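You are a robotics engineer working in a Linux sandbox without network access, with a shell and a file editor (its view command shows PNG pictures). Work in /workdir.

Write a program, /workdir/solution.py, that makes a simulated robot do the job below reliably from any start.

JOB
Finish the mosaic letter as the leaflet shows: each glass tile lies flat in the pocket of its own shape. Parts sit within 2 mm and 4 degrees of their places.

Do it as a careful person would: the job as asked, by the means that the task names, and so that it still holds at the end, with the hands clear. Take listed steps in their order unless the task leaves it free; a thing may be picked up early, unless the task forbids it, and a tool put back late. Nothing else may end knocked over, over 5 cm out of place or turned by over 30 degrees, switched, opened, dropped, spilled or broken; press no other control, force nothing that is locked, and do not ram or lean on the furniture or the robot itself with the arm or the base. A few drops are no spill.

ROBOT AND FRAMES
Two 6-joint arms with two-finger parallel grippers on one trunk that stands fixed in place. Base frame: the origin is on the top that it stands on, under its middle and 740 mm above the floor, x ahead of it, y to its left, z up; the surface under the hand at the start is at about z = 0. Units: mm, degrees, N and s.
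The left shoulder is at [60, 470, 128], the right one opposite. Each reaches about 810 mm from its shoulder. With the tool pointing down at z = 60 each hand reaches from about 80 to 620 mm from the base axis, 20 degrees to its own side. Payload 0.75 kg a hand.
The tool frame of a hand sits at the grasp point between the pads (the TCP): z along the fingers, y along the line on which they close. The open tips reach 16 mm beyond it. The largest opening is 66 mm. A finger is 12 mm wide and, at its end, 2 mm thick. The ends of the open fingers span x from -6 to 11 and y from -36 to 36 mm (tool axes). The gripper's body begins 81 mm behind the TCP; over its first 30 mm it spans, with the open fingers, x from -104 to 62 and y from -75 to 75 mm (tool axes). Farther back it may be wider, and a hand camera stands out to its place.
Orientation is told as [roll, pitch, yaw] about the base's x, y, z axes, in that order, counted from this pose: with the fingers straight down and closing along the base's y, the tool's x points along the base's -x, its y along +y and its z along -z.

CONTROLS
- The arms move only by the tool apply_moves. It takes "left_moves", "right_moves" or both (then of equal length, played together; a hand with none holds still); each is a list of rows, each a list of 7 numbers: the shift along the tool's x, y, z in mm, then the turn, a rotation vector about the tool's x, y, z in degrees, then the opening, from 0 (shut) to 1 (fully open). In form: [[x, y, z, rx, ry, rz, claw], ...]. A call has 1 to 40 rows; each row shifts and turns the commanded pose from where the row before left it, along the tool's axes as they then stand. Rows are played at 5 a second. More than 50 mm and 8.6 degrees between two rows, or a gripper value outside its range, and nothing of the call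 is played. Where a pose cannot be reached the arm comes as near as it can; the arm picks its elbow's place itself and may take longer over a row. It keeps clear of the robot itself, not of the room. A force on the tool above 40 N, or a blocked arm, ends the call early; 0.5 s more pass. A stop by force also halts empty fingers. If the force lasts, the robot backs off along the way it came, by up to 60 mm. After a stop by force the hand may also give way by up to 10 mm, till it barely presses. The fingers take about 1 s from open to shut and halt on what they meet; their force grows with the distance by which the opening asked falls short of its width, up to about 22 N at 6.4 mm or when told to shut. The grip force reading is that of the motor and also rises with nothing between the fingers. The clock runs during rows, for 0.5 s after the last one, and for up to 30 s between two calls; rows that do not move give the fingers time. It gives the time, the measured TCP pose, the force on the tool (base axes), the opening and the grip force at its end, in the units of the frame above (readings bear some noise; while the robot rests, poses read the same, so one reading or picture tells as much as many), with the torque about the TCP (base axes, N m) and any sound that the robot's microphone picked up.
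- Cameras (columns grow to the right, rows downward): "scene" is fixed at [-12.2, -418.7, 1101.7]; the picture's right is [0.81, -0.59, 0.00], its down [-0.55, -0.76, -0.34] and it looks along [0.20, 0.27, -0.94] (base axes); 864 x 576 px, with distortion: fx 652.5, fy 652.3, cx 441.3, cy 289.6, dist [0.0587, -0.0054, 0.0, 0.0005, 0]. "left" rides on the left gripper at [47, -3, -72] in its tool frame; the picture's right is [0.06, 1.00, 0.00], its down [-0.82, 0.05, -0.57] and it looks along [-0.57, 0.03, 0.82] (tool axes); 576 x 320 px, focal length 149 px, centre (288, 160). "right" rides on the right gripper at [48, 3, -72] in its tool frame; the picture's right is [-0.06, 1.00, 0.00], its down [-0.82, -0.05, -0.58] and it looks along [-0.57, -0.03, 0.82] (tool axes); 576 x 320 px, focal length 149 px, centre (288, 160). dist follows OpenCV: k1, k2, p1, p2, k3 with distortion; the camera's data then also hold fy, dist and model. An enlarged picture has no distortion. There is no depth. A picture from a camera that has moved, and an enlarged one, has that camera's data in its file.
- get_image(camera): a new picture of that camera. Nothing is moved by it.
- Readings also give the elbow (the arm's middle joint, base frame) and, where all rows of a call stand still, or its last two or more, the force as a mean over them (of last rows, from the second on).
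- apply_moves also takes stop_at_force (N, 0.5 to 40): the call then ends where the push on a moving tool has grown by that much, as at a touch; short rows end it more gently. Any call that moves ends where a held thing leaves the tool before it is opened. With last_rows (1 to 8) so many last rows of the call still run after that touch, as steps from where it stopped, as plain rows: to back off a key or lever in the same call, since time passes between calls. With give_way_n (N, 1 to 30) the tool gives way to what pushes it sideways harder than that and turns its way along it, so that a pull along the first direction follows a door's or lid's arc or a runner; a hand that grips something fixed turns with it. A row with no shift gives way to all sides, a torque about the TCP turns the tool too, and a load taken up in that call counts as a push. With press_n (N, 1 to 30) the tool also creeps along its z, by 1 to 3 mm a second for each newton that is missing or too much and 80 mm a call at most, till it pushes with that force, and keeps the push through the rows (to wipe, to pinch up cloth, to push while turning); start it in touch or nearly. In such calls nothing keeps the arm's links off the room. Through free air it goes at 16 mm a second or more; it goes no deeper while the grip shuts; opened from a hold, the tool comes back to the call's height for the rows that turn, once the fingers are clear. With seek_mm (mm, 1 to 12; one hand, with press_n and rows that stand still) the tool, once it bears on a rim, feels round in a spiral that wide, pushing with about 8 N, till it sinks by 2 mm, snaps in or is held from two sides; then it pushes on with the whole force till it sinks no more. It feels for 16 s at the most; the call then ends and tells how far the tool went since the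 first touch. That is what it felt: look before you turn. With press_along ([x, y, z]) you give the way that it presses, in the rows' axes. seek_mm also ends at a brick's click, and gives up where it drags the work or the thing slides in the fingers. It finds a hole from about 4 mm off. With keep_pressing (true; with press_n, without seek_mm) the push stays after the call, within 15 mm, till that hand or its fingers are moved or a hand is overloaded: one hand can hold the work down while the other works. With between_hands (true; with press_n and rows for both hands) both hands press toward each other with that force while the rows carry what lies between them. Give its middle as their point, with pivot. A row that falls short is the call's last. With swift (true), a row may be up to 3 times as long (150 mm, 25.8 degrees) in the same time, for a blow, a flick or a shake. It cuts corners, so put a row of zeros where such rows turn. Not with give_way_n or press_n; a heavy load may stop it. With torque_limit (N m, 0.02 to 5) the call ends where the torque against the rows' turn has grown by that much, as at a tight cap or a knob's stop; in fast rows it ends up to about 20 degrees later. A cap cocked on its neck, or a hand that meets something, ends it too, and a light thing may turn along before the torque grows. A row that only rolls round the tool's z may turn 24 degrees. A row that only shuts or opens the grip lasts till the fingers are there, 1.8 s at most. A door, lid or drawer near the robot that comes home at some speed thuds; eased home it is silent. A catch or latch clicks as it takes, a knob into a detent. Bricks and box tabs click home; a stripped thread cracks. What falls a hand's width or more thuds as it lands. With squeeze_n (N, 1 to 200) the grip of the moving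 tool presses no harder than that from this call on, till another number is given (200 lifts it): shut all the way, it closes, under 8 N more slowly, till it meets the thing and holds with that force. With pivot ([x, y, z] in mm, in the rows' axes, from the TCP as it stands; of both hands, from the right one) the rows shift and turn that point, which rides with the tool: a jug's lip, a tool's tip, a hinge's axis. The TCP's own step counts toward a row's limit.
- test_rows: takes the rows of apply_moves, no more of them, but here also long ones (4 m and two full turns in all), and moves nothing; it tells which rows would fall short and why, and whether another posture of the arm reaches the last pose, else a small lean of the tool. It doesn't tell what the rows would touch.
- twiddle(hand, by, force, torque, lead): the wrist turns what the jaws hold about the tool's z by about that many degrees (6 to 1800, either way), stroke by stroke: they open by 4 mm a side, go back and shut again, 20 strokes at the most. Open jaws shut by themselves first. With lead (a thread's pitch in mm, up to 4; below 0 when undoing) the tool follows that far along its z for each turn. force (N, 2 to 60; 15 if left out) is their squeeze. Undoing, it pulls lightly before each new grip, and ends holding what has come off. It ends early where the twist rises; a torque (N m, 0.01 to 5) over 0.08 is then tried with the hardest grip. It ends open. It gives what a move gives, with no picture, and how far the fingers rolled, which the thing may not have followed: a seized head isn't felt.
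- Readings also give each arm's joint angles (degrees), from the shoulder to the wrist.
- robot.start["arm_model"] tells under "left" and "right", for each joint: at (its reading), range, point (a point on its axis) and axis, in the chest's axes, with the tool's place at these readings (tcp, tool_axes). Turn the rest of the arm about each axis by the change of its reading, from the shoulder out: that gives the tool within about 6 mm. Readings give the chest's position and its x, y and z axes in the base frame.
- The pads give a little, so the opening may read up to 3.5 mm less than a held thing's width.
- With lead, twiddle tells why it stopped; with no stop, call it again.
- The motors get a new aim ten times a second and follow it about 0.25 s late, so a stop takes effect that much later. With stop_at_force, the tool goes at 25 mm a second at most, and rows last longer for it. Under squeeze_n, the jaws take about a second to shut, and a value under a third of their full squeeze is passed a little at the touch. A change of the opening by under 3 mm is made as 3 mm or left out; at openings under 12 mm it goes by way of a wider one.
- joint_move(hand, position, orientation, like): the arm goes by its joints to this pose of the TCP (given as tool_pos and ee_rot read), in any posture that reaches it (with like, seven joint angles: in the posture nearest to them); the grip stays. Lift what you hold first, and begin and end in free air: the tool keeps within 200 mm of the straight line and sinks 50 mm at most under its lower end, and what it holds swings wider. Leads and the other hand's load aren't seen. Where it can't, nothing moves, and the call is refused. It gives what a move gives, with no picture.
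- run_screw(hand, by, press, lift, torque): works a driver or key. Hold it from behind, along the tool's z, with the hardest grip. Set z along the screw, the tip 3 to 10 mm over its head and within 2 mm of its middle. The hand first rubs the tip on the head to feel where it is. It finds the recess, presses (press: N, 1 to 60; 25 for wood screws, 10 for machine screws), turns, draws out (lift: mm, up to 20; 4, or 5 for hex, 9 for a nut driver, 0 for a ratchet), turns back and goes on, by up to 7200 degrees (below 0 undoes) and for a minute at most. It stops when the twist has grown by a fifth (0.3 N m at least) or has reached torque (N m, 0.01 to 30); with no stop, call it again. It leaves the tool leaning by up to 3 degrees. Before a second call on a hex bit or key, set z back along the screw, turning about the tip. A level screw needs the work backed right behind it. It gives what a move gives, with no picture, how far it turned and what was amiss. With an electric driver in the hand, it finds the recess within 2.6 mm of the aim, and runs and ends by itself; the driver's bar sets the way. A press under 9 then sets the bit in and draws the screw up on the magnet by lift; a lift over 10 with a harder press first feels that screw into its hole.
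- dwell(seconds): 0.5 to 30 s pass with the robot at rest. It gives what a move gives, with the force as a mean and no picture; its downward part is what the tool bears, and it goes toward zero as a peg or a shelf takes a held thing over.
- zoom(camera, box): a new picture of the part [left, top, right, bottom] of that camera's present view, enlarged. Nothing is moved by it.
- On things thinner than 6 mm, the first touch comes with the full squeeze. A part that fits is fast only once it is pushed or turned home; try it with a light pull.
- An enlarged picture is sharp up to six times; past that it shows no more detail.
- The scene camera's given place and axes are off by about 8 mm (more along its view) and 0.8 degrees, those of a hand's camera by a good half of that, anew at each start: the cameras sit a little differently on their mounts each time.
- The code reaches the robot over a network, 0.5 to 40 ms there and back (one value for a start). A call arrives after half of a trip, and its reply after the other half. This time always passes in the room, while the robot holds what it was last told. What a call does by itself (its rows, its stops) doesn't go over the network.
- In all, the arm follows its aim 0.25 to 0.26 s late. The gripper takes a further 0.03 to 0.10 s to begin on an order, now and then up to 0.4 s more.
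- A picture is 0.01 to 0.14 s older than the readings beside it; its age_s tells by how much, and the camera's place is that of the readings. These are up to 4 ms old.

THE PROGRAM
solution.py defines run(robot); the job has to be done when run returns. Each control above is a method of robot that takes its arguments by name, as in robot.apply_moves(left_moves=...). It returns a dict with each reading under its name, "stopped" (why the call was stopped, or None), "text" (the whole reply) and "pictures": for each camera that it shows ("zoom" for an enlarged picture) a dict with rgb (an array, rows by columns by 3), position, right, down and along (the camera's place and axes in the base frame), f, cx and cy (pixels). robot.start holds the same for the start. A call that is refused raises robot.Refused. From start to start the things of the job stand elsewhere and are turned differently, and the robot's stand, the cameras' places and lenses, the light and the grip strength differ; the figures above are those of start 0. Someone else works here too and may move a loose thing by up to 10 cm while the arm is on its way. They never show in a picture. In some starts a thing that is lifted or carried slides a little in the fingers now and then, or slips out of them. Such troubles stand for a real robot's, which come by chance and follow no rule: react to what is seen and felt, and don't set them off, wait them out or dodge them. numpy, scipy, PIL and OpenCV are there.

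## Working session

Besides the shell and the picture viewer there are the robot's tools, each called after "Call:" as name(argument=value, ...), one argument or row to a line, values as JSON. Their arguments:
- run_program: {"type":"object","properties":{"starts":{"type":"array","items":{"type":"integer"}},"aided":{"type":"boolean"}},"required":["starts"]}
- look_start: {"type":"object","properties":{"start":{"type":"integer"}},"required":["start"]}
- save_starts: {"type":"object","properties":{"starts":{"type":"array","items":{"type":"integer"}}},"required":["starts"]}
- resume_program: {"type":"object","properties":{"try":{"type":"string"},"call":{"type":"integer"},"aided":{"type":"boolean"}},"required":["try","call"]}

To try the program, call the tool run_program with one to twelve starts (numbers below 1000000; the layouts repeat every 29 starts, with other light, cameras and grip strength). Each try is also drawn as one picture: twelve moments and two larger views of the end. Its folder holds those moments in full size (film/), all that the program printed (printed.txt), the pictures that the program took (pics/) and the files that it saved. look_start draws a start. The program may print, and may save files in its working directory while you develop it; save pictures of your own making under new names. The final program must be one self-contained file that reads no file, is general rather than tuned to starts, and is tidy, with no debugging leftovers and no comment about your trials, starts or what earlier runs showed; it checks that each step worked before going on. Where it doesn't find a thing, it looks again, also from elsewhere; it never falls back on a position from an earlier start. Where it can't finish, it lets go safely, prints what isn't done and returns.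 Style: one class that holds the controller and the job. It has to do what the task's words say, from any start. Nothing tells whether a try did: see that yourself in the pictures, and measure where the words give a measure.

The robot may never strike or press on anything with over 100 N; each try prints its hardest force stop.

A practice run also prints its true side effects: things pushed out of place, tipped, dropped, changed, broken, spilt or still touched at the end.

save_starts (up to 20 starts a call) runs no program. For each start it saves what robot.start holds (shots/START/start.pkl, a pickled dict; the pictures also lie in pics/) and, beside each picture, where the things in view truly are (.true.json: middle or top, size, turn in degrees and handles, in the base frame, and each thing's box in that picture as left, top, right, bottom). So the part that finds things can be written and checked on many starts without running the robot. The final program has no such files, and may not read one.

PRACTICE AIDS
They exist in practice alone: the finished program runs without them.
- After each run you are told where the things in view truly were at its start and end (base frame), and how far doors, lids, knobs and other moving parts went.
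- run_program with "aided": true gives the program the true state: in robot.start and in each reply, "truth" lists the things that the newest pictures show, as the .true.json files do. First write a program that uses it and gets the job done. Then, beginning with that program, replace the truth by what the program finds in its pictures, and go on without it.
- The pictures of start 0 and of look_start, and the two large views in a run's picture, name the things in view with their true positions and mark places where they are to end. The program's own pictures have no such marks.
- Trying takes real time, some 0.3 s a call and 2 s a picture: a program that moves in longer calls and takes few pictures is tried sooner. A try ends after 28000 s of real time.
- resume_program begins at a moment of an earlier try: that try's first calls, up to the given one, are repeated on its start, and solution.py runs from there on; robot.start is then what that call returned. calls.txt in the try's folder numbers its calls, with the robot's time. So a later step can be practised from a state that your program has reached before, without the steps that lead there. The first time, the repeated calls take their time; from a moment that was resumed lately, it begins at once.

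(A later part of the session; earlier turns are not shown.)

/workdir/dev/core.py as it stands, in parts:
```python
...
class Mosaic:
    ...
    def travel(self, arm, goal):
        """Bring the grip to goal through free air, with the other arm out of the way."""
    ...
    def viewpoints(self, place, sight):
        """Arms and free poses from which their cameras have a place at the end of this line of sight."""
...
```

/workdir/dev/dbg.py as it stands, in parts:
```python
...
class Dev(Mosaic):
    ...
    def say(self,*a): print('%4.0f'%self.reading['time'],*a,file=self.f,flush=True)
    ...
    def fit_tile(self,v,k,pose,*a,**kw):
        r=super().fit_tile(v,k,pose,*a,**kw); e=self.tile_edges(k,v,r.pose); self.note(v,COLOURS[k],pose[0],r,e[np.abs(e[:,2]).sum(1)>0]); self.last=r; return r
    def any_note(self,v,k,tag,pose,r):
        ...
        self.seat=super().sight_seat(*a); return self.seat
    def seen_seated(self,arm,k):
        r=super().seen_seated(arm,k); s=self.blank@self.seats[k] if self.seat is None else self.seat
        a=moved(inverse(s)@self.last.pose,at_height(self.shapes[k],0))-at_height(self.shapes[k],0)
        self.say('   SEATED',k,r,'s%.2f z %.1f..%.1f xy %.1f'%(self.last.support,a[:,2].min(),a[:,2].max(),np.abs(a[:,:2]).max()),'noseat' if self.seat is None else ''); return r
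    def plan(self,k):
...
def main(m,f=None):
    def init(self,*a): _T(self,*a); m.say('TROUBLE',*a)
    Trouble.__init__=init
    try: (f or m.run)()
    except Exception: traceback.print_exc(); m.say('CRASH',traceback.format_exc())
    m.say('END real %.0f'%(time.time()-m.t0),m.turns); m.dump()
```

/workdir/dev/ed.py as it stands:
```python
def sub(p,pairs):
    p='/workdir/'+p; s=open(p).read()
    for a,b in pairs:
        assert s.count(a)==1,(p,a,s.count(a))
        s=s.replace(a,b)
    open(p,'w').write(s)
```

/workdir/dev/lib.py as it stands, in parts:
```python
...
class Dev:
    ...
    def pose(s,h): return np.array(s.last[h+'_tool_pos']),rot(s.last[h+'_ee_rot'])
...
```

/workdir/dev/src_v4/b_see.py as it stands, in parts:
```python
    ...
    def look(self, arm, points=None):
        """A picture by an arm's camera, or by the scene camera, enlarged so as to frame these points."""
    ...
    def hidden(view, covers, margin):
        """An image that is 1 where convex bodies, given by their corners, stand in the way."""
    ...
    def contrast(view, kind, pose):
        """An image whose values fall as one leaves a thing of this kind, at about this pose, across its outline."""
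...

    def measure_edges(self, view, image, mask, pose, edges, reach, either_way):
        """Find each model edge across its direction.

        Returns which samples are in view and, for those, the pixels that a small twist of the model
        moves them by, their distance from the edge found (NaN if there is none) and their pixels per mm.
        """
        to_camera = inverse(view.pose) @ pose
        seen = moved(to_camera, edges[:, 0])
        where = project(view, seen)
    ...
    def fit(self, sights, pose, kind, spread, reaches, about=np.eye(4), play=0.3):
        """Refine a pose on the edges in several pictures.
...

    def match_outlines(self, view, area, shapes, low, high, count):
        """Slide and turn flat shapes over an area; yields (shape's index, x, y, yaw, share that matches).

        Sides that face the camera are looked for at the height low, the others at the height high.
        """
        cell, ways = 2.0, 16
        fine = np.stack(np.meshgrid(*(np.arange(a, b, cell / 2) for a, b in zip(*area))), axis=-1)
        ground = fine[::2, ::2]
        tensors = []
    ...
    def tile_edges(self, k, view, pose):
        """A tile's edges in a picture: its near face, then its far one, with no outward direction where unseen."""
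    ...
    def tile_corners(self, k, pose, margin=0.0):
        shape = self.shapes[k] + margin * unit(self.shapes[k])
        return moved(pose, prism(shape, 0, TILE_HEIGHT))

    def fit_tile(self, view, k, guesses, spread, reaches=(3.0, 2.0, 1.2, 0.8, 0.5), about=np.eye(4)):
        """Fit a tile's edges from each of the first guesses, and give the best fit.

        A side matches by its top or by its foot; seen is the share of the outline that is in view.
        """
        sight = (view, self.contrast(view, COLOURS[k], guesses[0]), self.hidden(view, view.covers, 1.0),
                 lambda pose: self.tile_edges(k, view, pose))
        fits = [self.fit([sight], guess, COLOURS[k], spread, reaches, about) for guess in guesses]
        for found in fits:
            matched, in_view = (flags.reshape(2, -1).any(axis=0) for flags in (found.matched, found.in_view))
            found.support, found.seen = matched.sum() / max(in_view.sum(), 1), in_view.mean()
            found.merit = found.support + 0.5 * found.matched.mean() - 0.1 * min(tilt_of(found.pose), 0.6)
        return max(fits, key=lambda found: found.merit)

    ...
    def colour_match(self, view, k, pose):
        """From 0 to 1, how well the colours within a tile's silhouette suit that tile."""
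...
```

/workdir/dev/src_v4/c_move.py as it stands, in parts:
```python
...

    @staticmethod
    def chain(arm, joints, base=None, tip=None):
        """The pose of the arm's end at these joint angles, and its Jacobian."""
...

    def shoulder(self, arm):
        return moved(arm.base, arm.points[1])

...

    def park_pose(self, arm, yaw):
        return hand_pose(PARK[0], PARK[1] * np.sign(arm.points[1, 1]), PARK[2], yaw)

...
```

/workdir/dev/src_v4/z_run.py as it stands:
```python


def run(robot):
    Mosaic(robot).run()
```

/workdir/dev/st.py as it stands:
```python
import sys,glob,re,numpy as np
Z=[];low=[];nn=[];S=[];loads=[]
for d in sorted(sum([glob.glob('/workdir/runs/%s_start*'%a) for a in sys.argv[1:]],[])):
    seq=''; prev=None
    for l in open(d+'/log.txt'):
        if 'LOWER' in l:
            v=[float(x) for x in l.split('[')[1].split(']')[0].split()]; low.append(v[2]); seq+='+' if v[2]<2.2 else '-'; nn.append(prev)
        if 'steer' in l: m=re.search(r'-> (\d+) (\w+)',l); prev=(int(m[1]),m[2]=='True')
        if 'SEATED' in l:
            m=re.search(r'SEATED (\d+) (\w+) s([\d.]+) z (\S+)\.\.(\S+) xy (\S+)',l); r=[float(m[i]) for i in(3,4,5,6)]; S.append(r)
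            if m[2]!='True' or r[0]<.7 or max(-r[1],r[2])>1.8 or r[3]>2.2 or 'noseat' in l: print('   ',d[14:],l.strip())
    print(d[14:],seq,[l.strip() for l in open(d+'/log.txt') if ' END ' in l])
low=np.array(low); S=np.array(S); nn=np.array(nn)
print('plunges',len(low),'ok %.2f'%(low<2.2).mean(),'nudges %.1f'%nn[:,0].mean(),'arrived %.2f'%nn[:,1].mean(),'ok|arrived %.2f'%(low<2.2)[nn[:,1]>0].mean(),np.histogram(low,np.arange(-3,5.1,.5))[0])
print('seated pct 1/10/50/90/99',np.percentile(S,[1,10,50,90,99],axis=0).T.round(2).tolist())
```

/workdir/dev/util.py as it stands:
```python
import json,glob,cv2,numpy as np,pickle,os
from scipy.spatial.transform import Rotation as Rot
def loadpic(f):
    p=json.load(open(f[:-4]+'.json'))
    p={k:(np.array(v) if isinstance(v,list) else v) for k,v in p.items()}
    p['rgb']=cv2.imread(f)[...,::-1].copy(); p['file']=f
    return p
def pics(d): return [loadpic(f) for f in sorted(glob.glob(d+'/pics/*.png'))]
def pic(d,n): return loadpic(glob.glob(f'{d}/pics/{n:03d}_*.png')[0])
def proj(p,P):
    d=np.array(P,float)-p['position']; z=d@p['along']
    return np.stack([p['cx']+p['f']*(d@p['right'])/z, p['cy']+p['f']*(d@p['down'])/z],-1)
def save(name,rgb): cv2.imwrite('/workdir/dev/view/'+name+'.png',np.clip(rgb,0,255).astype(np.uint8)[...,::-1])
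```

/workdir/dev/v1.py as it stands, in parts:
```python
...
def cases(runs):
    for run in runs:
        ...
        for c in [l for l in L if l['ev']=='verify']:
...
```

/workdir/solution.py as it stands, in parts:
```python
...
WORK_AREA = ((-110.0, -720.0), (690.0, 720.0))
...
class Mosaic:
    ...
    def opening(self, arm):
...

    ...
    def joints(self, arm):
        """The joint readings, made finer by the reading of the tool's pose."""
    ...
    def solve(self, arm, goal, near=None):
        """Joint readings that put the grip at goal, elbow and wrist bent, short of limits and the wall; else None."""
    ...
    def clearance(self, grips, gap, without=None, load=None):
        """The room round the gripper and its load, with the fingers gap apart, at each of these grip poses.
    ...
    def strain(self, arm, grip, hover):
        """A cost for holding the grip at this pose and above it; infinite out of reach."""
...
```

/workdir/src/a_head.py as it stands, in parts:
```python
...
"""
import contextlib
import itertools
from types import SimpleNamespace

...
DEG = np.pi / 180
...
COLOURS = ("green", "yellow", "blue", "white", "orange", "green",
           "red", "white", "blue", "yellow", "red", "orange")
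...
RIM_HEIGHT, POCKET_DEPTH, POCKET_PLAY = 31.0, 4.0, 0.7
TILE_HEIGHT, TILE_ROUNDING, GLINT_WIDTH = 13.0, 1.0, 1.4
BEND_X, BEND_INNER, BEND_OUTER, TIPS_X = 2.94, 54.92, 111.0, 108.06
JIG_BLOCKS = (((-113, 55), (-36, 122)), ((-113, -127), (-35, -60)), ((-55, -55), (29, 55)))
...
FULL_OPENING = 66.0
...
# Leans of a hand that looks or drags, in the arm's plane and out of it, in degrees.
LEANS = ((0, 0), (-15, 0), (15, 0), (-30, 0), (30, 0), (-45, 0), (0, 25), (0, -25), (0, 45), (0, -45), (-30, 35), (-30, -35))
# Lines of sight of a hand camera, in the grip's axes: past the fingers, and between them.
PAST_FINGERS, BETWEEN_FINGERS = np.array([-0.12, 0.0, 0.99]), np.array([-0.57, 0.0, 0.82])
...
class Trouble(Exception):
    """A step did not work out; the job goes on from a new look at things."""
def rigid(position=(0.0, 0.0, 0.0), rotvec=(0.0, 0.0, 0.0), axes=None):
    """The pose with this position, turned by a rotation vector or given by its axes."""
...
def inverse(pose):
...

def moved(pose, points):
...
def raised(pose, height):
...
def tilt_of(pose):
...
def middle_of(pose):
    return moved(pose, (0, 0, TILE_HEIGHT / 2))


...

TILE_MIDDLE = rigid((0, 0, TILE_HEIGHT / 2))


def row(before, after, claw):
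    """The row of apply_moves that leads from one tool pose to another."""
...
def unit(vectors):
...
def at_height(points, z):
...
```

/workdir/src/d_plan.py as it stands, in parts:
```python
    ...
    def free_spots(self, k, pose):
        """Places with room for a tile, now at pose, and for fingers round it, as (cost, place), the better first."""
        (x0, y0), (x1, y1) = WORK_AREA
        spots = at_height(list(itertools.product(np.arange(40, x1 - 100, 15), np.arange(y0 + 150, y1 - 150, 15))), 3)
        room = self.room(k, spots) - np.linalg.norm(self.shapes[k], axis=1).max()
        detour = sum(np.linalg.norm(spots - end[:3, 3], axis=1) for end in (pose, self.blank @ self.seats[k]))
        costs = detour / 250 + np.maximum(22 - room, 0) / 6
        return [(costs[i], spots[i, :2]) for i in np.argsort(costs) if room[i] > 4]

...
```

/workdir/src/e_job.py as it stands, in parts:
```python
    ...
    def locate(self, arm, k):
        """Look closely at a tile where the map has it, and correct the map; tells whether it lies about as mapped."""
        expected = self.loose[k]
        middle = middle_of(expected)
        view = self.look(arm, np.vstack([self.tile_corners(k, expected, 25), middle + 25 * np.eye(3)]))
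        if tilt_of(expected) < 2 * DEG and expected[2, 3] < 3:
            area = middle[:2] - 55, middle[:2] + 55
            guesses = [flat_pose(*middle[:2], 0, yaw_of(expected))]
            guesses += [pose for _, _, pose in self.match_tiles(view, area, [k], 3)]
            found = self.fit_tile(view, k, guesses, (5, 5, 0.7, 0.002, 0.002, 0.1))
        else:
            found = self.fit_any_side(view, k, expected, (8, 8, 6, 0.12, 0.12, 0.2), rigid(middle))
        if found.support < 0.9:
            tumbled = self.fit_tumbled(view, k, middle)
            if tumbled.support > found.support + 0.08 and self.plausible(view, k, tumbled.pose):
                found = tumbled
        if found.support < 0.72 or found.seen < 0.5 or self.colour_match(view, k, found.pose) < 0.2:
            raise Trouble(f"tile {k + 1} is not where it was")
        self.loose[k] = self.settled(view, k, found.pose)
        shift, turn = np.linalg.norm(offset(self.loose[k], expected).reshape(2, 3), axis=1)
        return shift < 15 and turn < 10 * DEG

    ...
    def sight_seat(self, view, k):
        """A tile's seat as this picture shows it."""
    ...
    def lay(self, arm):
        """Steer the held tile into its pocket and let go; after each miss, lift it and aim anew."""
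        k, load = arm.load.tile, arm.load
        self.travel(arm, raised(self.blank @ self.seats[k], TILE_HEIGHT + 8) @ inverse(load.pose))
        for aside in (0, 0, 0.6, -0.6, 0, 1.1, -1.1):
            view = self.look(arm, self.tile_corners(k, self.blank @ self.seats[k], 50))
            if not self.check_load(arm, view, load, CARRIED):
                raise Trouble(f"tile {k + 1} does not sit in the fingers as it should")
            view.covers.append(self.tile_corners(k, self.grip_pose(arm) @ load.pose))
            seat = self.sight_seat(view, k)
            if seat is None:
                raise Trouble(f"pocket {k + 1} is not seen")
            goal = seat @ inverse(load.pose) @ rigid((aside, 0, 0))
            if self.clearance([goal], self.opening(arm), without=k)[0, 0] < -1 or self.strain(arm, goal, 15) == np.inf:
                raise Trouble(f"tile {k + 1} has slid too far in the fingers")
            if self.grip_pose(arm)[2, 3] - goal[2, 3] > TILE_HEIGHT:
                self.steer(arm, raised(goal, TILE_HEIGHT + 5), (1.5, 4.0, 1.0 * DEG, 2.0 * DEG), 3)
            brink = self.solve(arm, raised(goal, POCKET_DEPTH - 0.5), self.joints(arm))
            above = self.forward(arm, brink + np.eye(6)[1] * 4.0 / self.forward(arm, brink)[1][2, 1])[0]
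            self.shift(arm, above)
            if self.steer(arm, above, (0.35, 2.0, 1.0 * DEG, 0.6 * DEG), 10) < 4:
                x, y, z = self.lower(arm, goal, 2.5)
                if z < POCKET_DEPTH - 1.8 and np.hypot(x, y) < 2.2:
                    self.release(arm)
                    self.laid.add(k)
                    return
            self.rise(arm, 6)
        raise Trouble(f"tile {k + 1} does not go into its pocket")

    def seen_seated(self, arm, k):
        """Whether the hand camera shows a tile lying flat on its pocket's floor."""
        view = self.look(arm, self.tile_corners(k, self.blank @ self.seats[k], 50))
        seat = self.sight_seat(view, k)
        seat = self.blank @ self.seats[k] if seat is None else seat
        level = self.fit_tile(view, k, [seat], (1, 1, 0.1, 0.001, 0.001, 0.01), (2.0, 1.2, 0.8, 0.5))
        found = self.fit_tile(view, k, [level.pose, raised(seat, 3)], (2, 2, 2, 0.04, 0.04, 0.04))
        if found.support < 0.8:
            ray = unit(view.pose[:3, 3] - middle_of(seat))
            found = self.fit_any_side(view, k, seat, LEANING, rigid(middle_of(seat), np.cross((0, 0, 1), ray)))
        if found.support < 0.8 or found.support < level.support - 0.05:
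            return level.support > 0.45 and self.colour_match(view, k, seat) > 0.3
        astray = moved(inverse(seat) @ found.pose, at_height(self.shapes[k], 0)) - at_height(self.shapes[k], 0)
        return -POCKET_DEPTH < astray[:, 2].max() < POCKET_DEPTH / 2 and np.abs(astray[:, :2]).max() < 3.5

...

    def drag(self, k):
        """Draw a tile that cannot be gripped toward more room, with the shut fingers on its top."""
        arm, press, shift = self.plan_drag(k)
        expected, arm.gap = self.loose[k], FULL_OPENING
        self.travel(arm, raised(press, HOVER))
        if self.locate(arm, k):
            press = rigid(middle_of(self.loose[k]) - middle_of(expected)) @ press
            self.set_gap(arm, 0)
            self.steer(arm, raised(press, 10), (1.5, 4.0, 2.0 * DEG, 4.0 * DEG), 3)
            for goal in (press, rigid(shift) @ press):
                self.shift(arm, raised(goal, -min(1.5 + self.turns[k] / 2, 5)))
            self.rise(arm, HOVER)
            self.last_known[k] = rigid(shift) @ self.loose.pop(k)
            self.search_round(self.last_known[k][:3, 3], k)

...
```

```bash
cd /workdir/dev && python3 - <<'E'
from ed import sub
import re
s=open('../src/e_job.py').read()
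a=s.index('    def seen_seated(self, arm, k):'); b=s.index('    def drag(self, k):')
s=s[:a]+'''    def onlookers(self, place, arm):
        """Arms brought to see a place at a slant, each time from another side; first this arm, where it is."""
        sides = []
        if arm:
            yield arm
            sides.append(unit(arm.lens.pose[:3, 3] - place))
        for arm, grip in self.viewpoints(place, 150 * BETWEEN_FINGERS):
            side = unit(moved(grip, arm.mount[:3, 3]) - place)
            if 0.6 < side[2] < 0.9 and all(side @ other < 0.86 for other in sides):
                sides.append(side)
                arm.gap = FULL_OPENING
                self.travel(arm, grip)
                yield arm

    def seen_seated(self, k, views, last):
        """Whether these pictures show a tile flat on its pocket's floor, and not perched on the rim.

        At the last it also counts as seated if no other pose suits the pictures much better.
        """
        seat = self.blank @ self.seats[k]
        level = self.fit_tile(views, k, [seat], (1, 1, 0.1, 0.001, 0.001, 0.01), (2.0, 1.2, 0.8, 0.5))
        ways = [np.array([np.cos(way), np.sin(way), 0]) for way in np.arange(6) * 60 * DEG]
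        perches = [raised(seat, POCKET_DEPTH / 2) @ rigid(1.5 * way, np.cross(way, (0, 0, 7 * DEG))) for way in ways]
        found = self.fit_tile(views, k, [level.pose, raised(seat, POCKET_DEPTH), *perches], (2, 2, 2, 0.08, 0.08, 0.05))
        foot = at_height(self.shapes[k], 0)
        astray = moved(inverse(seat) @ found.pose, foot) - foot
        if found.support > 0.85 and tilt_of(found.pose) < 3 * DEG and (np.abs(astray[:, :2]) < 2.3).all() \\
                and -POCKET_DEPTH < astray[:, 2].max() < 1.7:
            return True
        return last and level.support > max(0.45, found.support - 0.14) \\
            and max(self.colour_match(view, k, seat) for view in views) > 0.3

    def verify(self, k, arm=None):
        """Make sure that a laid tile is seated, taking views from more sides while there is doubt."""
        seat, views = self.blank @ self.seats[k], []
        for onlooker in itertools.islice(self.onlookers(middle_of(seat), arm), 3):
            view = self.look(onlooker, self.tile_corners(k, seat, 50))
            sighted = self.sight_seat(view, k)
            view.pose = view.pose if sighted is None else seat @ inverse(sighted) @ view.pose
            views.append(view)
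            if self.seen_seated(k, views, False):
                return
        if not views or not self.seen_seated(k, views, True):
            self.laid.remove(k)
            self.last_known[k] = seat
            raise Trouble(f"tile {k + 1} does not lie flat in its pocket")

'''+s[b:]
s=s.replace('self.fit_tile(view, ','self.fit_tile([view], ')
open('../src/e_job.py','w').write(s)
s=open('../src/b_see.py').read()
s=s.replace('self.fit_tile(view, ','self.fit_tile([view], ')
open('../src/b_see.py','w').write(s)
sub('src/b_see.py',[('def fit_tile(self, view, k,','def fit_tile(self, views, k,'),
('''Fit a tile's edges from each of the first guesses, and give the best fit.''','''Fit a tile's edges in some pictures from each of the first guesses, and give the best fit.'''),
('''        sight = (view, self.contrast(view, COLOURS[k], guesses[0]), self.hidden(view, view.covers, 1.0),
                 lambda pose: self.tile_edges(k, view, pose))
        fits = [self.fit([sight], guess, COLOURS[k], spread, reaches, about) for guess in guesses]
        for found in fits:
            matched, in_view = (flags.reshape(2, -1).any(axis=0) for flags in (found.matched, found.in_view))
''','''        sights = [(view, self.contrast(view, COLOURS[k], guesses[0]), self.hidden(view, view.covers, 1.0),
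                   functools.partial(self.tile_edges, k, view)) for view in views]
        play = 0.3 if len(views) == 1 else 0.5
        fits = [self.fit(sights, guess, COLOURS[k], spread, reaches, about, play) for guess in guesses]
        for found in fits:
            matched, in_view = (flags.reshape(len(views), 2, -1).any(axis=1) for flags in (found.matched, found.in_view))
''')])
sub('src/a_head.py',[('import contextlib\n','import contextlib\nimport functools\n')])
sub('dev/dbg.py',[("r=super().fit_tile(v,k,pose,*a,**kw); e=","r=super().fit_tile(v,k,pose,*a,**kw); v=v[-1]; e="),
("""    def seen_seated(self,arm,k):
        r=super().seen_seated(arm,k); s=self.blank@self.seats[k] if self.seat is None else self.seat""","""    def seen_seated(self,k,views,last):
        r=super().seen_seated(k,views,last); s=self.blank@self.seats[k]"""),
("'noseat' if self.seat is None else '')","'tilt %.1f views %d'%(tilt_of(self.last.pose)/DEG,len(views)),'LAST' if last else '','noseat' if self.seat is None else '')")])
E
cd .. && bash dev/build.sh dev/dbg.py dev/s3.py; cat dev/build.sh; cd dev; cat > v5.py <<'E'
from v1 import *
from collections import Counter
C=Counter()
for run,m,c,vs in cases(sys.argv[1:]):
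    k=c['k']
    for v in vs: v.pose=m.blank@m.seats[k]@inverse(m.sight_seat(v,k))@v.pose
    for order in ((0,1,2),(1,2,0),(2,0,1)):
        V=[vs[i] for i in order]; r=next((n for n in (1,2,3) if m.seen_seated(k,V[:n],False)),None) or (4 if m.seen_seated(k,V,True) else 0)
        C[bool(c['ok']),r]+=1
print(sorted(C.items()))
E
(python3 v5.py 028_start2 028_start9 & python3 v5.py 028_start13 028_start17; wait)
```

```text
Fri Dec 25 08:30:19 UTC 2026
#!/bin/bash
# usage: build.sh [dev scripts]
cd /workdir; cat src/[a-y]_*.py > dev/core.py; cat dev/core.py "$@" > solution.py; python3 -m py_compile solution.py; date
[((False, 0), 39), ((True, 1), 136), ((True, 2), 8)]
[((False, 0), 72), ((True, 1), 129), ((True, 2), 15)]
```

```bash
cd /workdir/dev && python3 - <<'E'
from ed import sub
sub('src/a_head.py',[('''LEANS = ((0, 0), (-15, 0), (15, 0), (-30, 0), (30, 0), (-45, 0), (0, 25), (0, -25), (0, 45), (0, -45), (-30, 35), (-30, -35))''',
'''LEANS = ((0, 0), (-15, 0), (15, 0), (-30, 0), (30, 0), (-45, 0),
         (0, 25), (0, -25), (0, 45), (0, -45), (-30, 35), (-30, -35))'''),
('''TILE_MIDDLE = rigid((0, 0, TILE_HEIGHT / 2))


''',''),
('''BEND_X, BEND_INNER''','''# A tile's frame lies on the middle of its lower face.
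TILE_MIDDLE = np.array([(1, 0, 0, 0), (0, 1, 0, 0), (0, 0, 1, TILE_HEIGHT / 2), (0, 0, 0, 1)])
BEND_X, BEND_INNER'''),
('''    return moved(pose, (0, 0, TILE_HEIGHT / 2))''','''    return (pose @ TILE_MIDDLE)[:3, 3]''')])
sub('src/b_see.py',[('''            matched, in_view = (flags.reshape(len(views), 2, -1).any(axis=1) for flags in (found.matched, found.in_view))
''','''            matched, in_view = np.reshape([found.matched, found.in_view], (2, len(views), 2, -1)).any(axis=2)
''')])
sub('src/e_job.py',[('''            if self.clearance([goal], self.opening(arm), without=k)[0, 0] < -1 or self.strain(arm, goal, 15) == np.inf:
''','''            brink = self.solve(arm, raised(goal, POCKET_DEPTH - 0.5), self.joints(arm))
            if brink is None or self.strain(arm, goal, 15) == np.inf \\
                    or self.clearance([goal], self.opening(arm), without=k)[0, 0] < -1:
'''),('''            brink = self.solve(arm, raised(goal, POCKET_DEPTH - 0.5), self.joints(arm))
            above =''','''            above =''')])
E
cd .. && bash dev/build.sh src/z_run.py && awk 'length>120{print FILENAME":"FNR": "length}' solution.py; python3 - <<'E'
import ast,re
s=open('/workdir/solution.py').read(); t=ast.parse(s)
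names=[n.name for n in ast.walk(t) if isinstance(n,ast.FunctionDef)]+[x.id for n in t.body if isinstance(n,ast.Assign) for tg in n.targets for x in ast.walk(tg) if isinstance(x,ast.Name)]
print([n for n in names if len(re.findall(r'\b'+n+r'\b',s))<2])
for f in [n for n in ast.walk(t) if isinstance(n,ast.FunctionDef)]:
    st={x.id for x in ast.walk(f) if isinstance(x,ast.Name) and isinstance(x.ctx,ast.Store)}|{a.arg for a in f.args.args}
    ld={x.id for x in ast.walk(f) if isinstance(x,ast.Name) and isinstance(x.ctx,ast.Load)}
    if st-ld-{'_'}: print(f.name,st-ld)
E
cat > dev/s9.py <<'E'
class Blind(Dev):
    def find_blank(self,arm):
        if arm is None or (self.skip and arm.name=='left'): return False
        r=super().find_blank(arm); self.say('BLANK by',arm.name,r); return r
    def find_leaflet(self,arm):
        if arm is None or (self.skip and arm.name=='left'): return False
        r=super().find_leaflet(arm); self.say('LEAFLET by',arm.name,r); return r
def run(robot):
    m=Blind(robot); m.skip=int(robot.start['left_tool_pos'][0]*10)%2; main(m)
E
bash dev/build.sh dev/dbg.py dev/s9.py
```

```text
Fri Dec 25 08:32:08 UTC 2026
['__init__']
measure_edges {'self'}
match_outlines {'self', '_'}
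shoulder {'self'}
park_pose {'self'}
free_spots {'x0'}
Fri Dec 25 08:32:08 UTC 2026
```

Call:
run_program(
  starts=[4,7,21,22],
  aided=true,
)

```text
start 4: the program ran to its end; ended at 593 s after 458 calls; force stops 0; side effects: none; picture: runs/029_start4/film.png
truly, at the start (base frame, mm): glass tile middle [316.0, -313.0, 7.0], turned 178.0 degrees; glass tile middle [225.0, 183.0, 7.0], turned 66.0 degrees; glass tile middle [137.0, -92.0, 7.0], turned -153.0 degrees; glass tile middle [312.0, 213.0, 7.0], turned 118.0 degrees; glass tile middle [139.0, -200.0, 7.0], turned 141.0 degrees; glass tile middle [73.0, 93.0, 7.0], turned 72.0 degrees; glass tile middle [325.0, -418.0, 7.0], turned 111.0 degrees; glass tile middle [369.0, -195.0, 7.0], turned 150.0 degrees; glass tile middle [421.0, 250.0, 7.0], turned 154.0 degrees; glass tile middle [91.0, 335.0, 7.0], turned -7.0 degrees; glass tile middle [299.0, 298.0, 7.0], turned 96.0 degrees; glass tile middle [288.0, -185.0, 7.0], turned -72.0 degrees; mosaic letter blank middle [302.0, -10.0, 16.0], turned -90.0 degrees; leaflet middle [537.0, -98.0, 133.0], turned -93.0 degrees
truly, at the end (base frame, mm): glass tile middle [379.0, 74.0, 33.0], turned -90.0 degrees; glass tile middle [345.0, 74.0, 33.0], turned -90.0 degrees; glass tile middle [308.0, 74.0, 33.0], turned -90.0 degrees; glass tile middle [268.0, 68.0, 33.0], turned -90.0 degrees; glass tile middle [241.0, 44.0, 33.0], turned -90.0 degrees; glass tile middle [224.0, 18.0, 33.0], turned -90.0 degrees; glass tile middle [223.0, -17.0, 33.0], turned -90.0 degrees; glass tile middle [233.0, -61.0, 33.0], turned -90.0 degrees; glass tile middle [270.0, -85.0, 33.0], turned -90.0 degrees; glass tile middle [319.0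, -94.0, 33.0], turned -90.0 degrees; glass tile middle [355.0, -95.0, 33.0], turned -90.0 degrees; glass tile middle [386.0, -94.0, 33.0], turned -90.0 degrees; glue bottle middle [600.0, 560.0, 88.0], turned -80.0 degrees; masking tape middle [600.0, -580.0, 13.0], turned -40.0 degrees; leaflet middle [537.0, -98.0, 133.0], turned -93.0 degrees
tile 7 is not where it was; looking again
tile 8 is not where it was; looking again
All twelve tiles lie flat in their pockets.

start 7: the program ran to its end; ended at 553 s after 430 calls; force stops 0; side effects: none; picture: runs/029_start7/film.png
truly, at the start (base frame, mm): glass tile middle [265.0, -139.0, 7.0], turned 62.0 degrees; glass tile middle [172.0, 380.0, 7.0], turned 48.0 degrees; glass tile middle [379.0, -93.0, 7.0], turned -49.0 degrees; glass tile middle [449.0, 369.0, 7.0], turned 52.0 degrees; glass tile middle [173.0, -200.0, 7.0], turned -24.0 degrees; glass tile middle [152.0, 167.0, 7.0], turned 0.0 degrees; glass tile middle [345.0, -233.0, 7.0], turned 127.0 degrees; glass tile middle [476.0, -364.0, 7.0], turned -90.0 degrees; glass tile middle [268.0, 299.0, 7.0], turned -4.0 degrees; glass tile middle [365.0, 300.0, 7.0], turned -108.0 degrees; glass tile middle [319.0, 388.0, 7.0], turned -167.0 degrees; glass tile middle [270.0, -367.0, 7.0], turned 136.0 degrees; leaflet middle [577.0, -22.0, 133.0], turned -91.0 degrees; mosaic letter blank middle [302.0, 90.0, 16.0], turned -90.0 degrees
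truly, at the end (base frame, mm): glass tile middle [379.0, 174.0, 33.0], turned -90.0 degrees; glass tile middle [346.0, 174.0, 33.0], turned -90.0 degrees; glass tile middle [308.0, 174.0, 33.0], turned -90.0 degrees; glass tile middle [268.0, 168.0, 33.0], turned -90.0 degrees; glass tile middle [240.0, 145.0, 33.0], turned -90.0 degrees; glass tile middle [224.0, 117.0, 33.0], turned -90.0 degrees; glass tile middle [223.0, 83.0, 33.0], turned -90.0 degrees; glass tile middle [233.0, 38.0, 33.0], turned -90.0 degrees; glass tile middle [270.0, 15.0, 33.0], turned -90.0 degrees; glass tile middle [318.0, 6.0, 33.0], turned -90.0 degrees; glass tile middle [356.0, 6.0, 33.0], turned -90.0 degrees; glass tile middle [386.0, 5.0, 33.0], turned -90.0 degrees; masking tape middle [600.0, -480.0, 13.0], turned -40.0 degrees; glue bottle middle [600.0, 660.0, 88.0], turned -80.0 degrees; mosaic letter blank middle [302.0, 90.0, 16.0], turned -90.0 degrees
All twelve tiles lie flat in their pockets.

start 21: the program ran to its end; ended at 581 s after 451 calls; force stops 0; side effects: none; picture: runs/029_start21/film.png
truly, at the start (base frame, mm): glass tile middle [406.0, -224.0, 7.0], turned -89.0 degrees; glass tile middle [413.0, 182.0, 7.0], turned -113.0 degrees; glass tile middle [210.0, -179.0, 7.0], turned -90.0 degrees; glass tile middle [23.0, 303.0, 7.0], turned -57.0 degrees; glass tile middle [424.0, -327.0, 7.0], turned 4.0 degrees; glass tile middle [410.0, 278.0, 7.0], turned 24.0 degrees; glass tile middle [199.0, -431.0, 7.0], turned -1.0 degrees; glass tile middle [265.0, -289.0, 7.0], turned -91.0 degrees; glass tile middle [278.0, 172.0, 7.0], turned 171.0 degrees; glass tile middle [342.0, 285.0, 7.0], turned 165.0 degrees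; glass tile middle [159.0, 275.0, 7.0], turned -57.0 degrees; glass tile middle [88.0, -239.0, 7.0], turned 88.0 degrees; mosaic letter blank middle [302.0, -10.0, 16.0], turned -90.0 degrees; leaflet middle [567.0, -71.0, 133.0], turned -89.0 degrees
truly, at the end (base frame, mm): glass tile middle [379.0, 74.0, 33.0], turned -90.0 degrees; glass tile middle [347.0, 74.0, 33.0], turned -90.0 degrees; glass tile middle [309.0, 73.0, 33.0], turned -90.0 degrees; glass tile middle [269.0, 69.0, 33.0], turned -90.0 degrees; glass tile middle [241.0, 44.0, 33.0], turned -90.0 degrees; glass tile middle [224.0, 17.0, 33.0], turned -90.0 degrees; glass tile middle [232.0, -61.0, 33.0], turned -90.0 degrees; glass tile middle [269.0, -86.0, 33.0], turned -90.0 degrees; glass tile middle [318.0, -94.0, 33.0], turned -90.0 degrees; glass tile middle [355.0, -95.0, 33.0], turned -90.0 degrees; glass tile middle [385.0, -95.0, 33.0], turned -90.0 degrees; glue bottle middle [600.0, 560.0, 88.0], turned -80.0 degrees; masking tape middle [600.0, -580.0, 13.0], turned -40.0 degrees
tile 2 is not where it was; looking again
All twelve tiles lie flat in their pockets.

start 22: the program ran to its end; ended at 716 s after 537 calls; force stops 0; side effects: none; picture: runs/029_start22/film.png
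truly, at the start (base frame, mm): glass tile middle [218.0, -399.0, 7.0], turned -48.0 degrees; glass tile middle [443.0, 241.0, 7.0], turned -52.0 degrees; glass tile middle [303.0, -173.0, 7.0], turned -163.0 degrees; glass tile middle [35.0, 314.0, 7.0], turned 12.0 degrees; glass tile middle [380.0, -171.0, 7.0], turned -124.0 degrees; glass tile middle [244.0, 210.0, 7.0], turned 86.0 degrees; glass tile middle [368.0, -418.0, 7.0], turned -79.0 degrees; glass tile middle [87.0, -122.0, 7.0], turned -132.0 degrees; glass tile middle [354.0, 256.0, 7.0], turned 141.0 degrees; glass tile middle [220.0, 312.0, 7.0], turned -90.0 degrees; glass tile middle [471.0, 328.0, 7.0], turned 146.0 degrees; glass tile middle [258.0, -249.0, 7.0], turned -58.0 degrees; mosaic letter blank middle [302.0, -10.0, 16.0], turned -90.0 degrees; leaflet middle [577.0, -64.0, 133.0], turned -89.0 degrees
truly, at the end (base frame, mm): glass tile middle [380.0, 74.0, 33.0], turned -90.0 degrees; glass tile middle [346.0, 75.0, 33.0], turned -90.0 degrees; glass tile middle [309.0, 75.0, 33.0], turned -90.0 degrees; glass tile middle [268.0, 69.0, 33.0], turned -90.0 degrees; glass tile middle [241.0, 44.0, 33.0], turned -90.0 degrees; glass tile middle [225.0, 18.0, 33.0], turned -89.0 degrees; glass tile middle [223.0, -17.0, 33.0], turned -90.0 degrees; glass tile middle [233.0, -61.0, 33.0], turned -90.0 degrees; glass tile middle [270.0, -84.0, 33.0], turned -90.0 degrees; glass tile middle [318.0, -93.0, 33.0], turned -90.0 degrees; glass tile middle [356.0, -94.0, 33.0], turned -90.0 degrees; glass tile middle [386.0, -94.0, 33.0], turned -90.0 degrees; glue bottle middle [600.0, 560.0, 88.0], turned -80.0 degrees; masking tape middle [600.0, -580.0, 13.0], turned -40.0 degrees
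tile 1 is not where it was; looking again
the right arm stopped in row 7 (right hand): the held thing left the tool; the commanded pose is now the measured one; looking again
All twelve tiles lie flat in their pockets.
```

```bash
cd /workdir && grep -h "BLANK by\|LEAFLET by\|PREPARED" runs/029*/log.txt; ls runs/029_start21/film | tail -4; grep "SEATED 6" runs/029_start21/log.txt; cd dev; python3 st.py 029 | grep -v "True s" | cut -c1-200; grep -h SEATED ../runs/029*/log.txt | awk '{print $4,$13}' | sort | uniq -c
```

```text
   5 BLANK by left True
  12 LEAFLET by left True
  65 PREPARED blank [298.5 -11.7] leaflet [562.6 -83.7] -1
   6 BLANK by left True
  12 LEAFLET by left True
  66 PREPARED blank [299.0 -8.7] leaflet [535.6 -38.1] 7
   6 BLANK by left True
  12 LEAFLET by left True
  66 PREPARED blank [298.5 -10.6] leaflet [538.6 -93.5] -1
   6 BLANK by left True
  12 LEAFLET by left True
  65 PREPARED blank [299.6 90.3] leaflet [583.3 -27.4] -1
08_277s.png
09_388s.png
10_488s.png
11_581s.png
 368    SEATED 6 True s0.97 z -0.8..0.1 xy 0.5 tilt 1.4 views 1  
 566    SEATED 6 True s0.99 z -0.4..0.5 xy 0.8 tilt 1.3 views 1  
    029_start21 422    SEATED 8 False s1.00 z -1.8..3.3 xy 1.1 tilt 4.4 views 1
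029_start21 +-+++++++++++ ['581 END real 913 [3, 4, 3, 2, 2, 2, 2, 3, 2, 3, 3, 2]']
    029_start22 212    SEATED 0 False s0.94 z -1.5..2.2 xy 1.0 tilt 3.6 views 1
    029_start22 552    SEATED 8 False s1.00 z -2.5..3.7 xy 0.7 tilt 5.3 views 1
    029_start22 673    SEATED 1 False s1.00 z 1.3..2.2 xy 1.8 tilt 0.9 views 1
    029_start22 682    SEATED 4 False s0.92 z 1.6..2.0 xy 0.8 tilt 0.5 views 1
    029_start22 684    SEATED 4 False s0.81 z -0.5..0.7 xy 1.0 tilt 1.9 views 2
    029_start22 703    SEATED 9 False s0.97 z -3.2..0.5 xy 2.3 tilt 4.2 views 1
    029_start22 710    SEATED 11 False s0.94 z -0.8..1.9 xy 1.9 tilt 4.0 views 1
029_start22 ++++++++++++ ['716 END real 1137 [4, 2, 2, 3, 2, 2, 6, 2, 2, 3, 3, 2]']
    029_start4 415    SEATED 8 False s0.99 z -2.5..2.4 xy 0.4 tilt 4.3 views 1
    029_start4 460    SEATED 9 False s0.95 z -2.4..4.0 xy 1.3 tilt 7.7 views 1
    029_start4 556    SEATED 11 False s1.00 z -2.1..0.2 xy 0.8 tilt 3.3 views 1
    029_start4 561    SEATED 11 False s0.74 z -2.7..1.6 xy 1.3 tilt 4.7 views 2
    029_start4 564    SEATED 11 False s0.77 z -1.6..0.4 xy 0.5 tilt 2.7 views 3
029_start4 ++++++++++++ ['593 END real 949 [3, 3, 2, 3, 2, 3, 3, 3, 3, 3, 4, 2]']
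029_start7 ++++++++++++ ['553 END real 875 [3, 3, 3, 2, 3, 2, 2, 2, 3, 2, 2, 2]']
plunges 49 ok 0.98 nudges 4.6 arrived 0.98 ok|arrived 0.98 [ 0  0  0  3 10 19 11  4  1  0  1  0  0  0  0  0]
seated pct 1/10/50/90/99 [[0.77, 0.93, 1.0, 1.0, 1.0], [-2.68, -1.9, -0.8, 0.5, 1.28], [-1.69, -0.9, 0.3, 1.4, 3.67], [0.2, 0.38, 0.7, 1.32, 1.9]]
     10 False 1
      2 False 2
      1 False 3
     86 True 1
      8 True 2
      2 True 3
```

View /workdir/runs/029_start21/film.png

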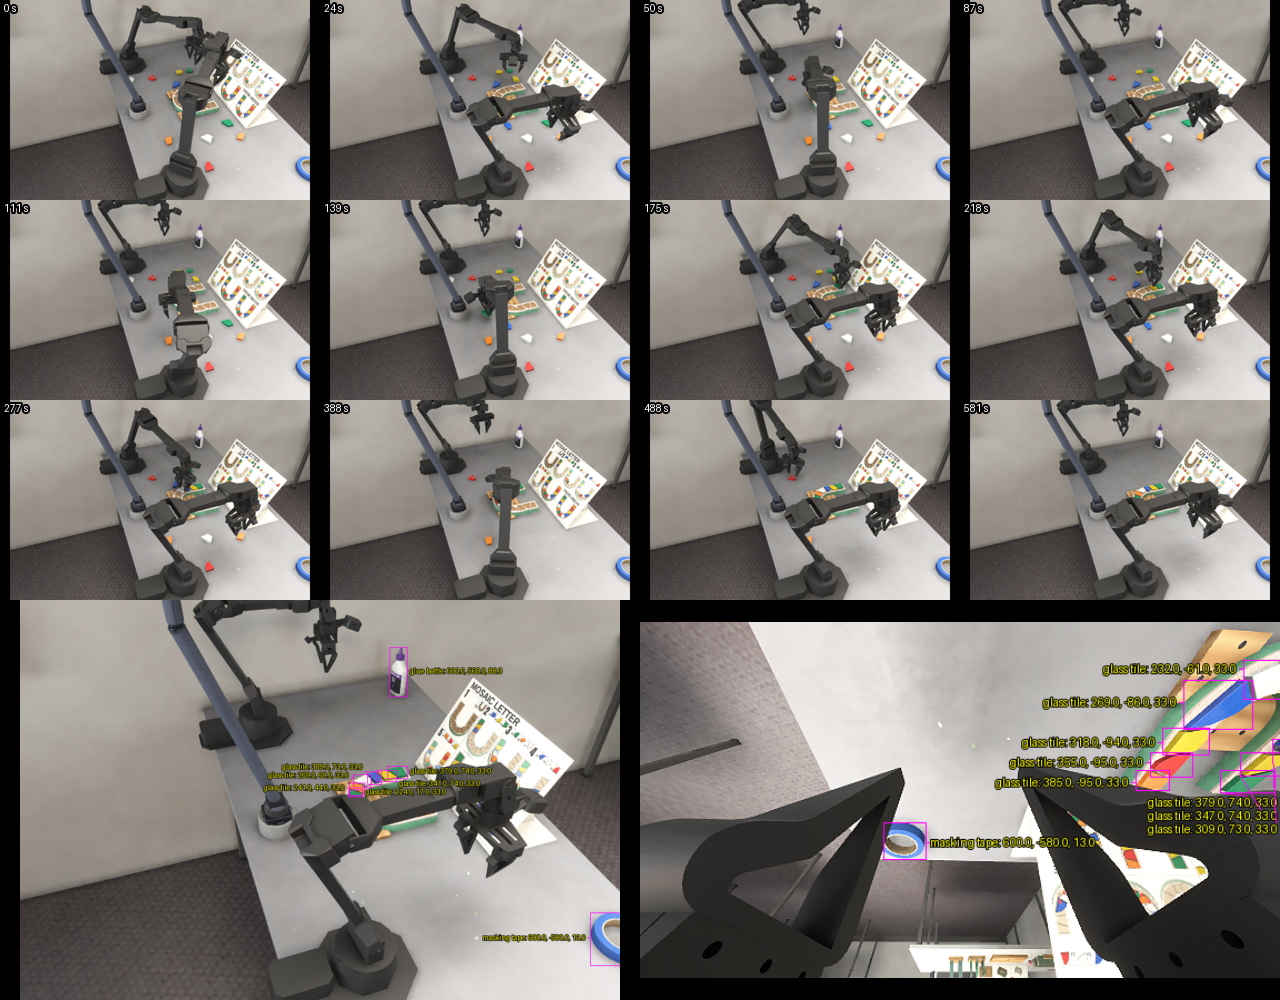

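```bash
cd /workdir && grep -B4 "SEATED 11" runs/029_start4/log.txt | tail -20 | cut -c1-110; cd dev; n=$(grep -B1 "SEATED 11 False s1.00" ../runs/029_start4/log.txt | grep -o "#[0-9]*" | tr -d '#'); python3 show.py 2 029_start4 $n $((n+1)) $((n+2)) $((n+1))r
```

```text
 556    fit #113 orange s0.86 n77 z 27.0 tilt 0.0 d [0.2 -0.2 0.0 0.0 0.0 0.2]
 556    fit #113 orange s1.00 n90 z 26.2 tilt 3.3 d [-1.0 0.2 -0.9 1.6 2.9 -0.0]
 556    SEATED 11 False s1.00 z -2.1..0.2 xy 0.8 tilt 3.3 views 1  
 561    fit #114 pocket s0.90 n55 z -0.1 tilt 0.0 d [0.1 -1.4 -0.1 0.0 0.0 0.0]
 561    fit #114 orange s0.78 n140 z 27.0 tilt 0.0 d [0.0 -0.2 -0.0 0.0 0.0 0.0]
 561    fit #114 orange s0.74 n134 z 26.4 tilt 4.7 d [-0.7 -0.7 -0.6 -3.7 2.9 1.6]
 561    SEATED 11 False s0.74 z -2.7..1.6 xy 1.3 tilt 4.7 views 2  
 564    fit #115 pocket s0.96 n52 z -0.1 tilt 0.1 d [0.2 0.1 -0.1 -0.0 -0.1 -0.0]
 564    fit #115 orange s0.78 n211 z 26.9 tilt 0.0 d [-0.1 -0.2 -0.1 -0.0 0.0 0.0]
 564    fit #115 orange s0.77 n207 z 26.5 tilt 2.7 d [-0.4 0.2 -0.5 1.8 2.1 -0.1]
 564    SEATED 11 False s0.77 z -1.6..0.4 xy 0.5 tilt 2.7 views 3  
 564    fit #115 orange s0.78 n211 z 26.9 tilt 0.0 d [-0.1 -0.2 -0.1 -0.0 0.0 0.0]
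 564    fit #115 orange s0.77 n207 z 26.5 tilt 2.7 d [-0.4 0.2 -0.5 1.8 2.1 -0.1]
 564    SEATED 11 True s0.77 z -1.6..0.4 xy 0.5 tilt 2.7 views 3 LAST 
--
 588    SEATED 10 True s0.96 z 0.3..1.4 xy 1.7 tilt 1.3 views 1  
 590    fit #127 pocket s0.97 n59 z 1.4 tilt 0.2 d [-0.8 -1.8 1.4 0.1 0.2 -0.0]
 590    fit #127 orange s0.94 n85 z 27.0 tilt 0.0 d [0.2 -0.1 -0.0 -0.0 0.0 0.2]
 590    fit #127 orange s0.99 n89 z 26.3 tilt 0.4 d [0.2 0.4 -0.7 0.0 0.4 0.4]
 590    SEATED 11 True s0.99 z -0.8..-0.6 xy 0.5 tilt 0.4 views 1  
```

View /workdir/dev/view/s.png

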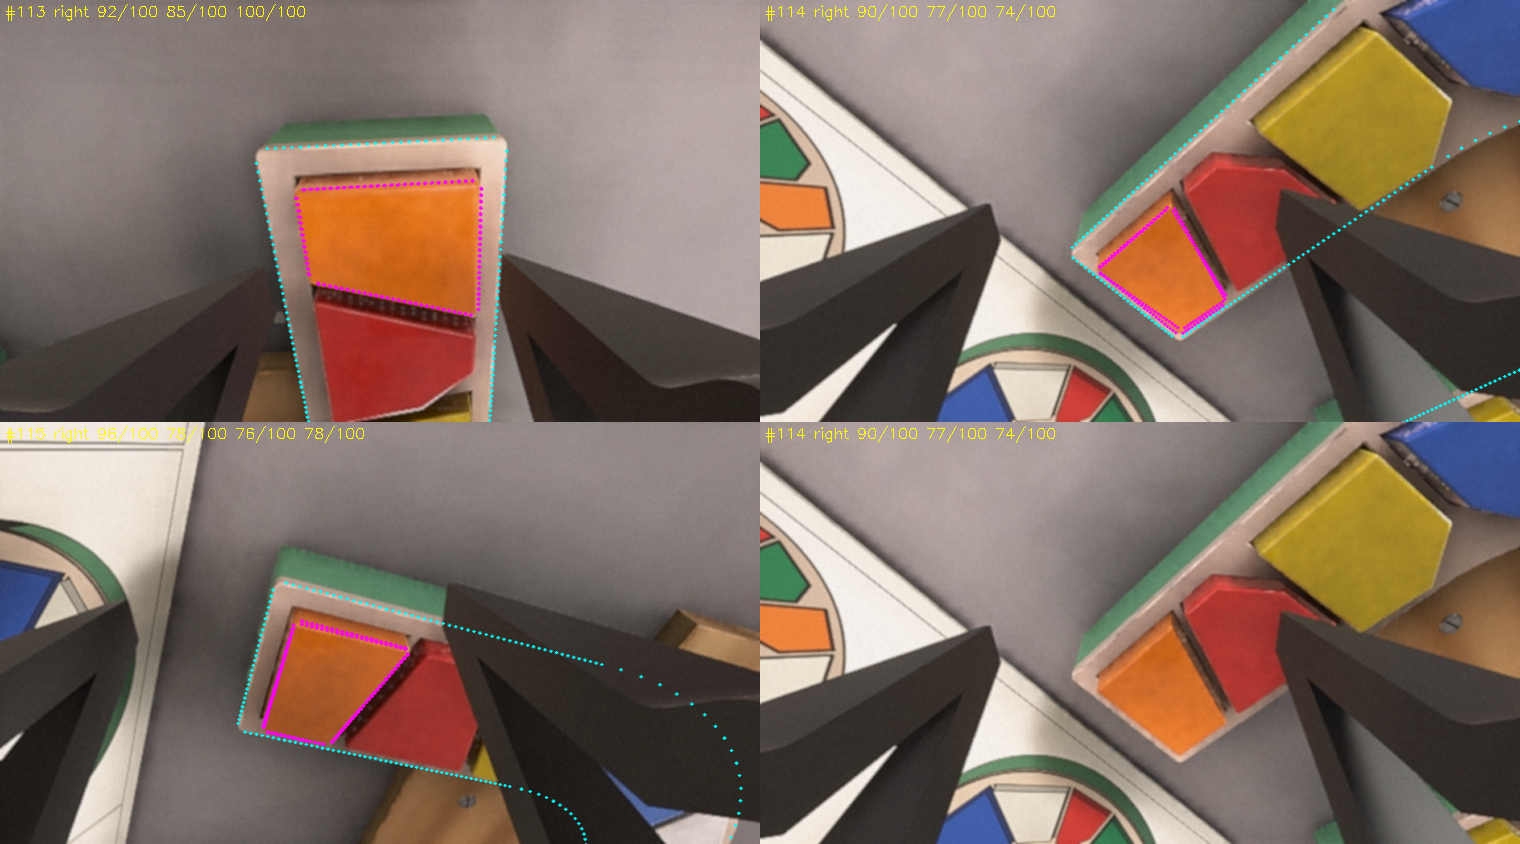

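```bash
cd /workdir/dev && python3 - <<'E'
from ed import sub
sub('src/b_see.py',[('    def measure_edges(self, view,','    @staticmethod\n    def measure_edges(view,'),
('    def match_outlines(self, view,','    @staticmethod\n    def match_outlines(view,')])
sub('src/c_move.py',[('    def shoulder(self, arm):','    @staticmethod\n    def shoulder(arm):'),
('    def park_pose(self, arm, yaw):','    @staticmethod\n    def park_pose(arm, yaw):')])
sub('src/d_plan.py',[('''        (x0, y0), (x1, y1) = WORK_AREA
        spots''','''        (_, y0), (x1, y1) = WORK_AREA
        spots''')])
E
cd .. && bash dev/build.sh src/z_run.py && tail -8 solution.py && grep -n -B3 -A1 "# -------" solution.py | grep -c . ; grep -n -B2 "# -------" solution.py | grep -v "^--" | cut -c1-60 | head -40; rm -rf dev/src_v5; cp -r src dev/src_v5; cp solution.py dev/fallback_v5.py
```

```text
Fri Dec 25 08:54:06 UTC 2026
                self.park(arm)
        left_over = ", ".join(f"{k + 1} ({COLOURS[k]})" for k in self.unlaid())
        print(f"Not done: these tiles are not in their pockets: {left_over}." if left_over
              else "All twelve tiles lie flat in their pockets.")


def run(robot):
    Mosaic(robot).run()
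77
335-        self.turns = [0] * len(POCKETS)
336-
337:    # --------------------------------------------------
389-        return view.image @ np.float32(weights[kind])
390-
391:    # --------------------------------------------------
522-                best[max(j - 6, 0):j + 7, max(i - 6, 0):
523-
524:    # --------------------------------------------------
563-        return False
564-
565:    # --------------------------------------------------
592-        return self.leaflet is not None
593-
594:    # --------------------------------------------------
811-        self.note_tiles(self.spot_tiles(None, glimpses))
812-        return glimpses
813:    # --------------------------------------------------
890-        return None
891-
892:    # --------------------------------------------------
953-        return (np.array([low, self.tall_distance(points
954-
955:    # --------------------------------------------------
1142-        return np.clip(arm.aim - joints, middle - play,
1143-
1144:    # -------------------------------------------------
1228-            arm.base = change @ arm.base
1229-
1230:    # -------------------------------------------------
1418-        raise Trouble(f"tile {k + 1} cannot be reached"
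1419-
1420:    # -------------------------------------------------
1481-        return shift < 15 and turn < 10 * DEG
1482-
1483:    # -------------------------------------------------
1675-            self.set_down(arm, spot)
1676-
1677:    # -------------------------------------------------
```

```bash
cd /workdir && echo >> src/b_see.py && bash dev/build.sh src/z_run.py && sed -n 810,816p solution.py && awk 'length>120' solution.py | wc -l && grep -n "truth\|open(\|pickle\|trial\|start [0-9]" solution.py; rm -rf dev/src_v5; cp -r src dev/src_v5; cp solution.py dev/fallback_v5.py; md5sum solution.py
```

```text
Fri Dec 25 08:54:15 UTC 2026
        glimpses.sort(key=lambda glimpse: -glimpse[0])
        self.note_tiles(self.spot_tiles(None, glimpses))
        return glimpses

    # -------------------------------------------------------------- kinematics

    def make_arm(self, name):
0
f091fc256289074b3e89fc619fc15008  solution.py
```

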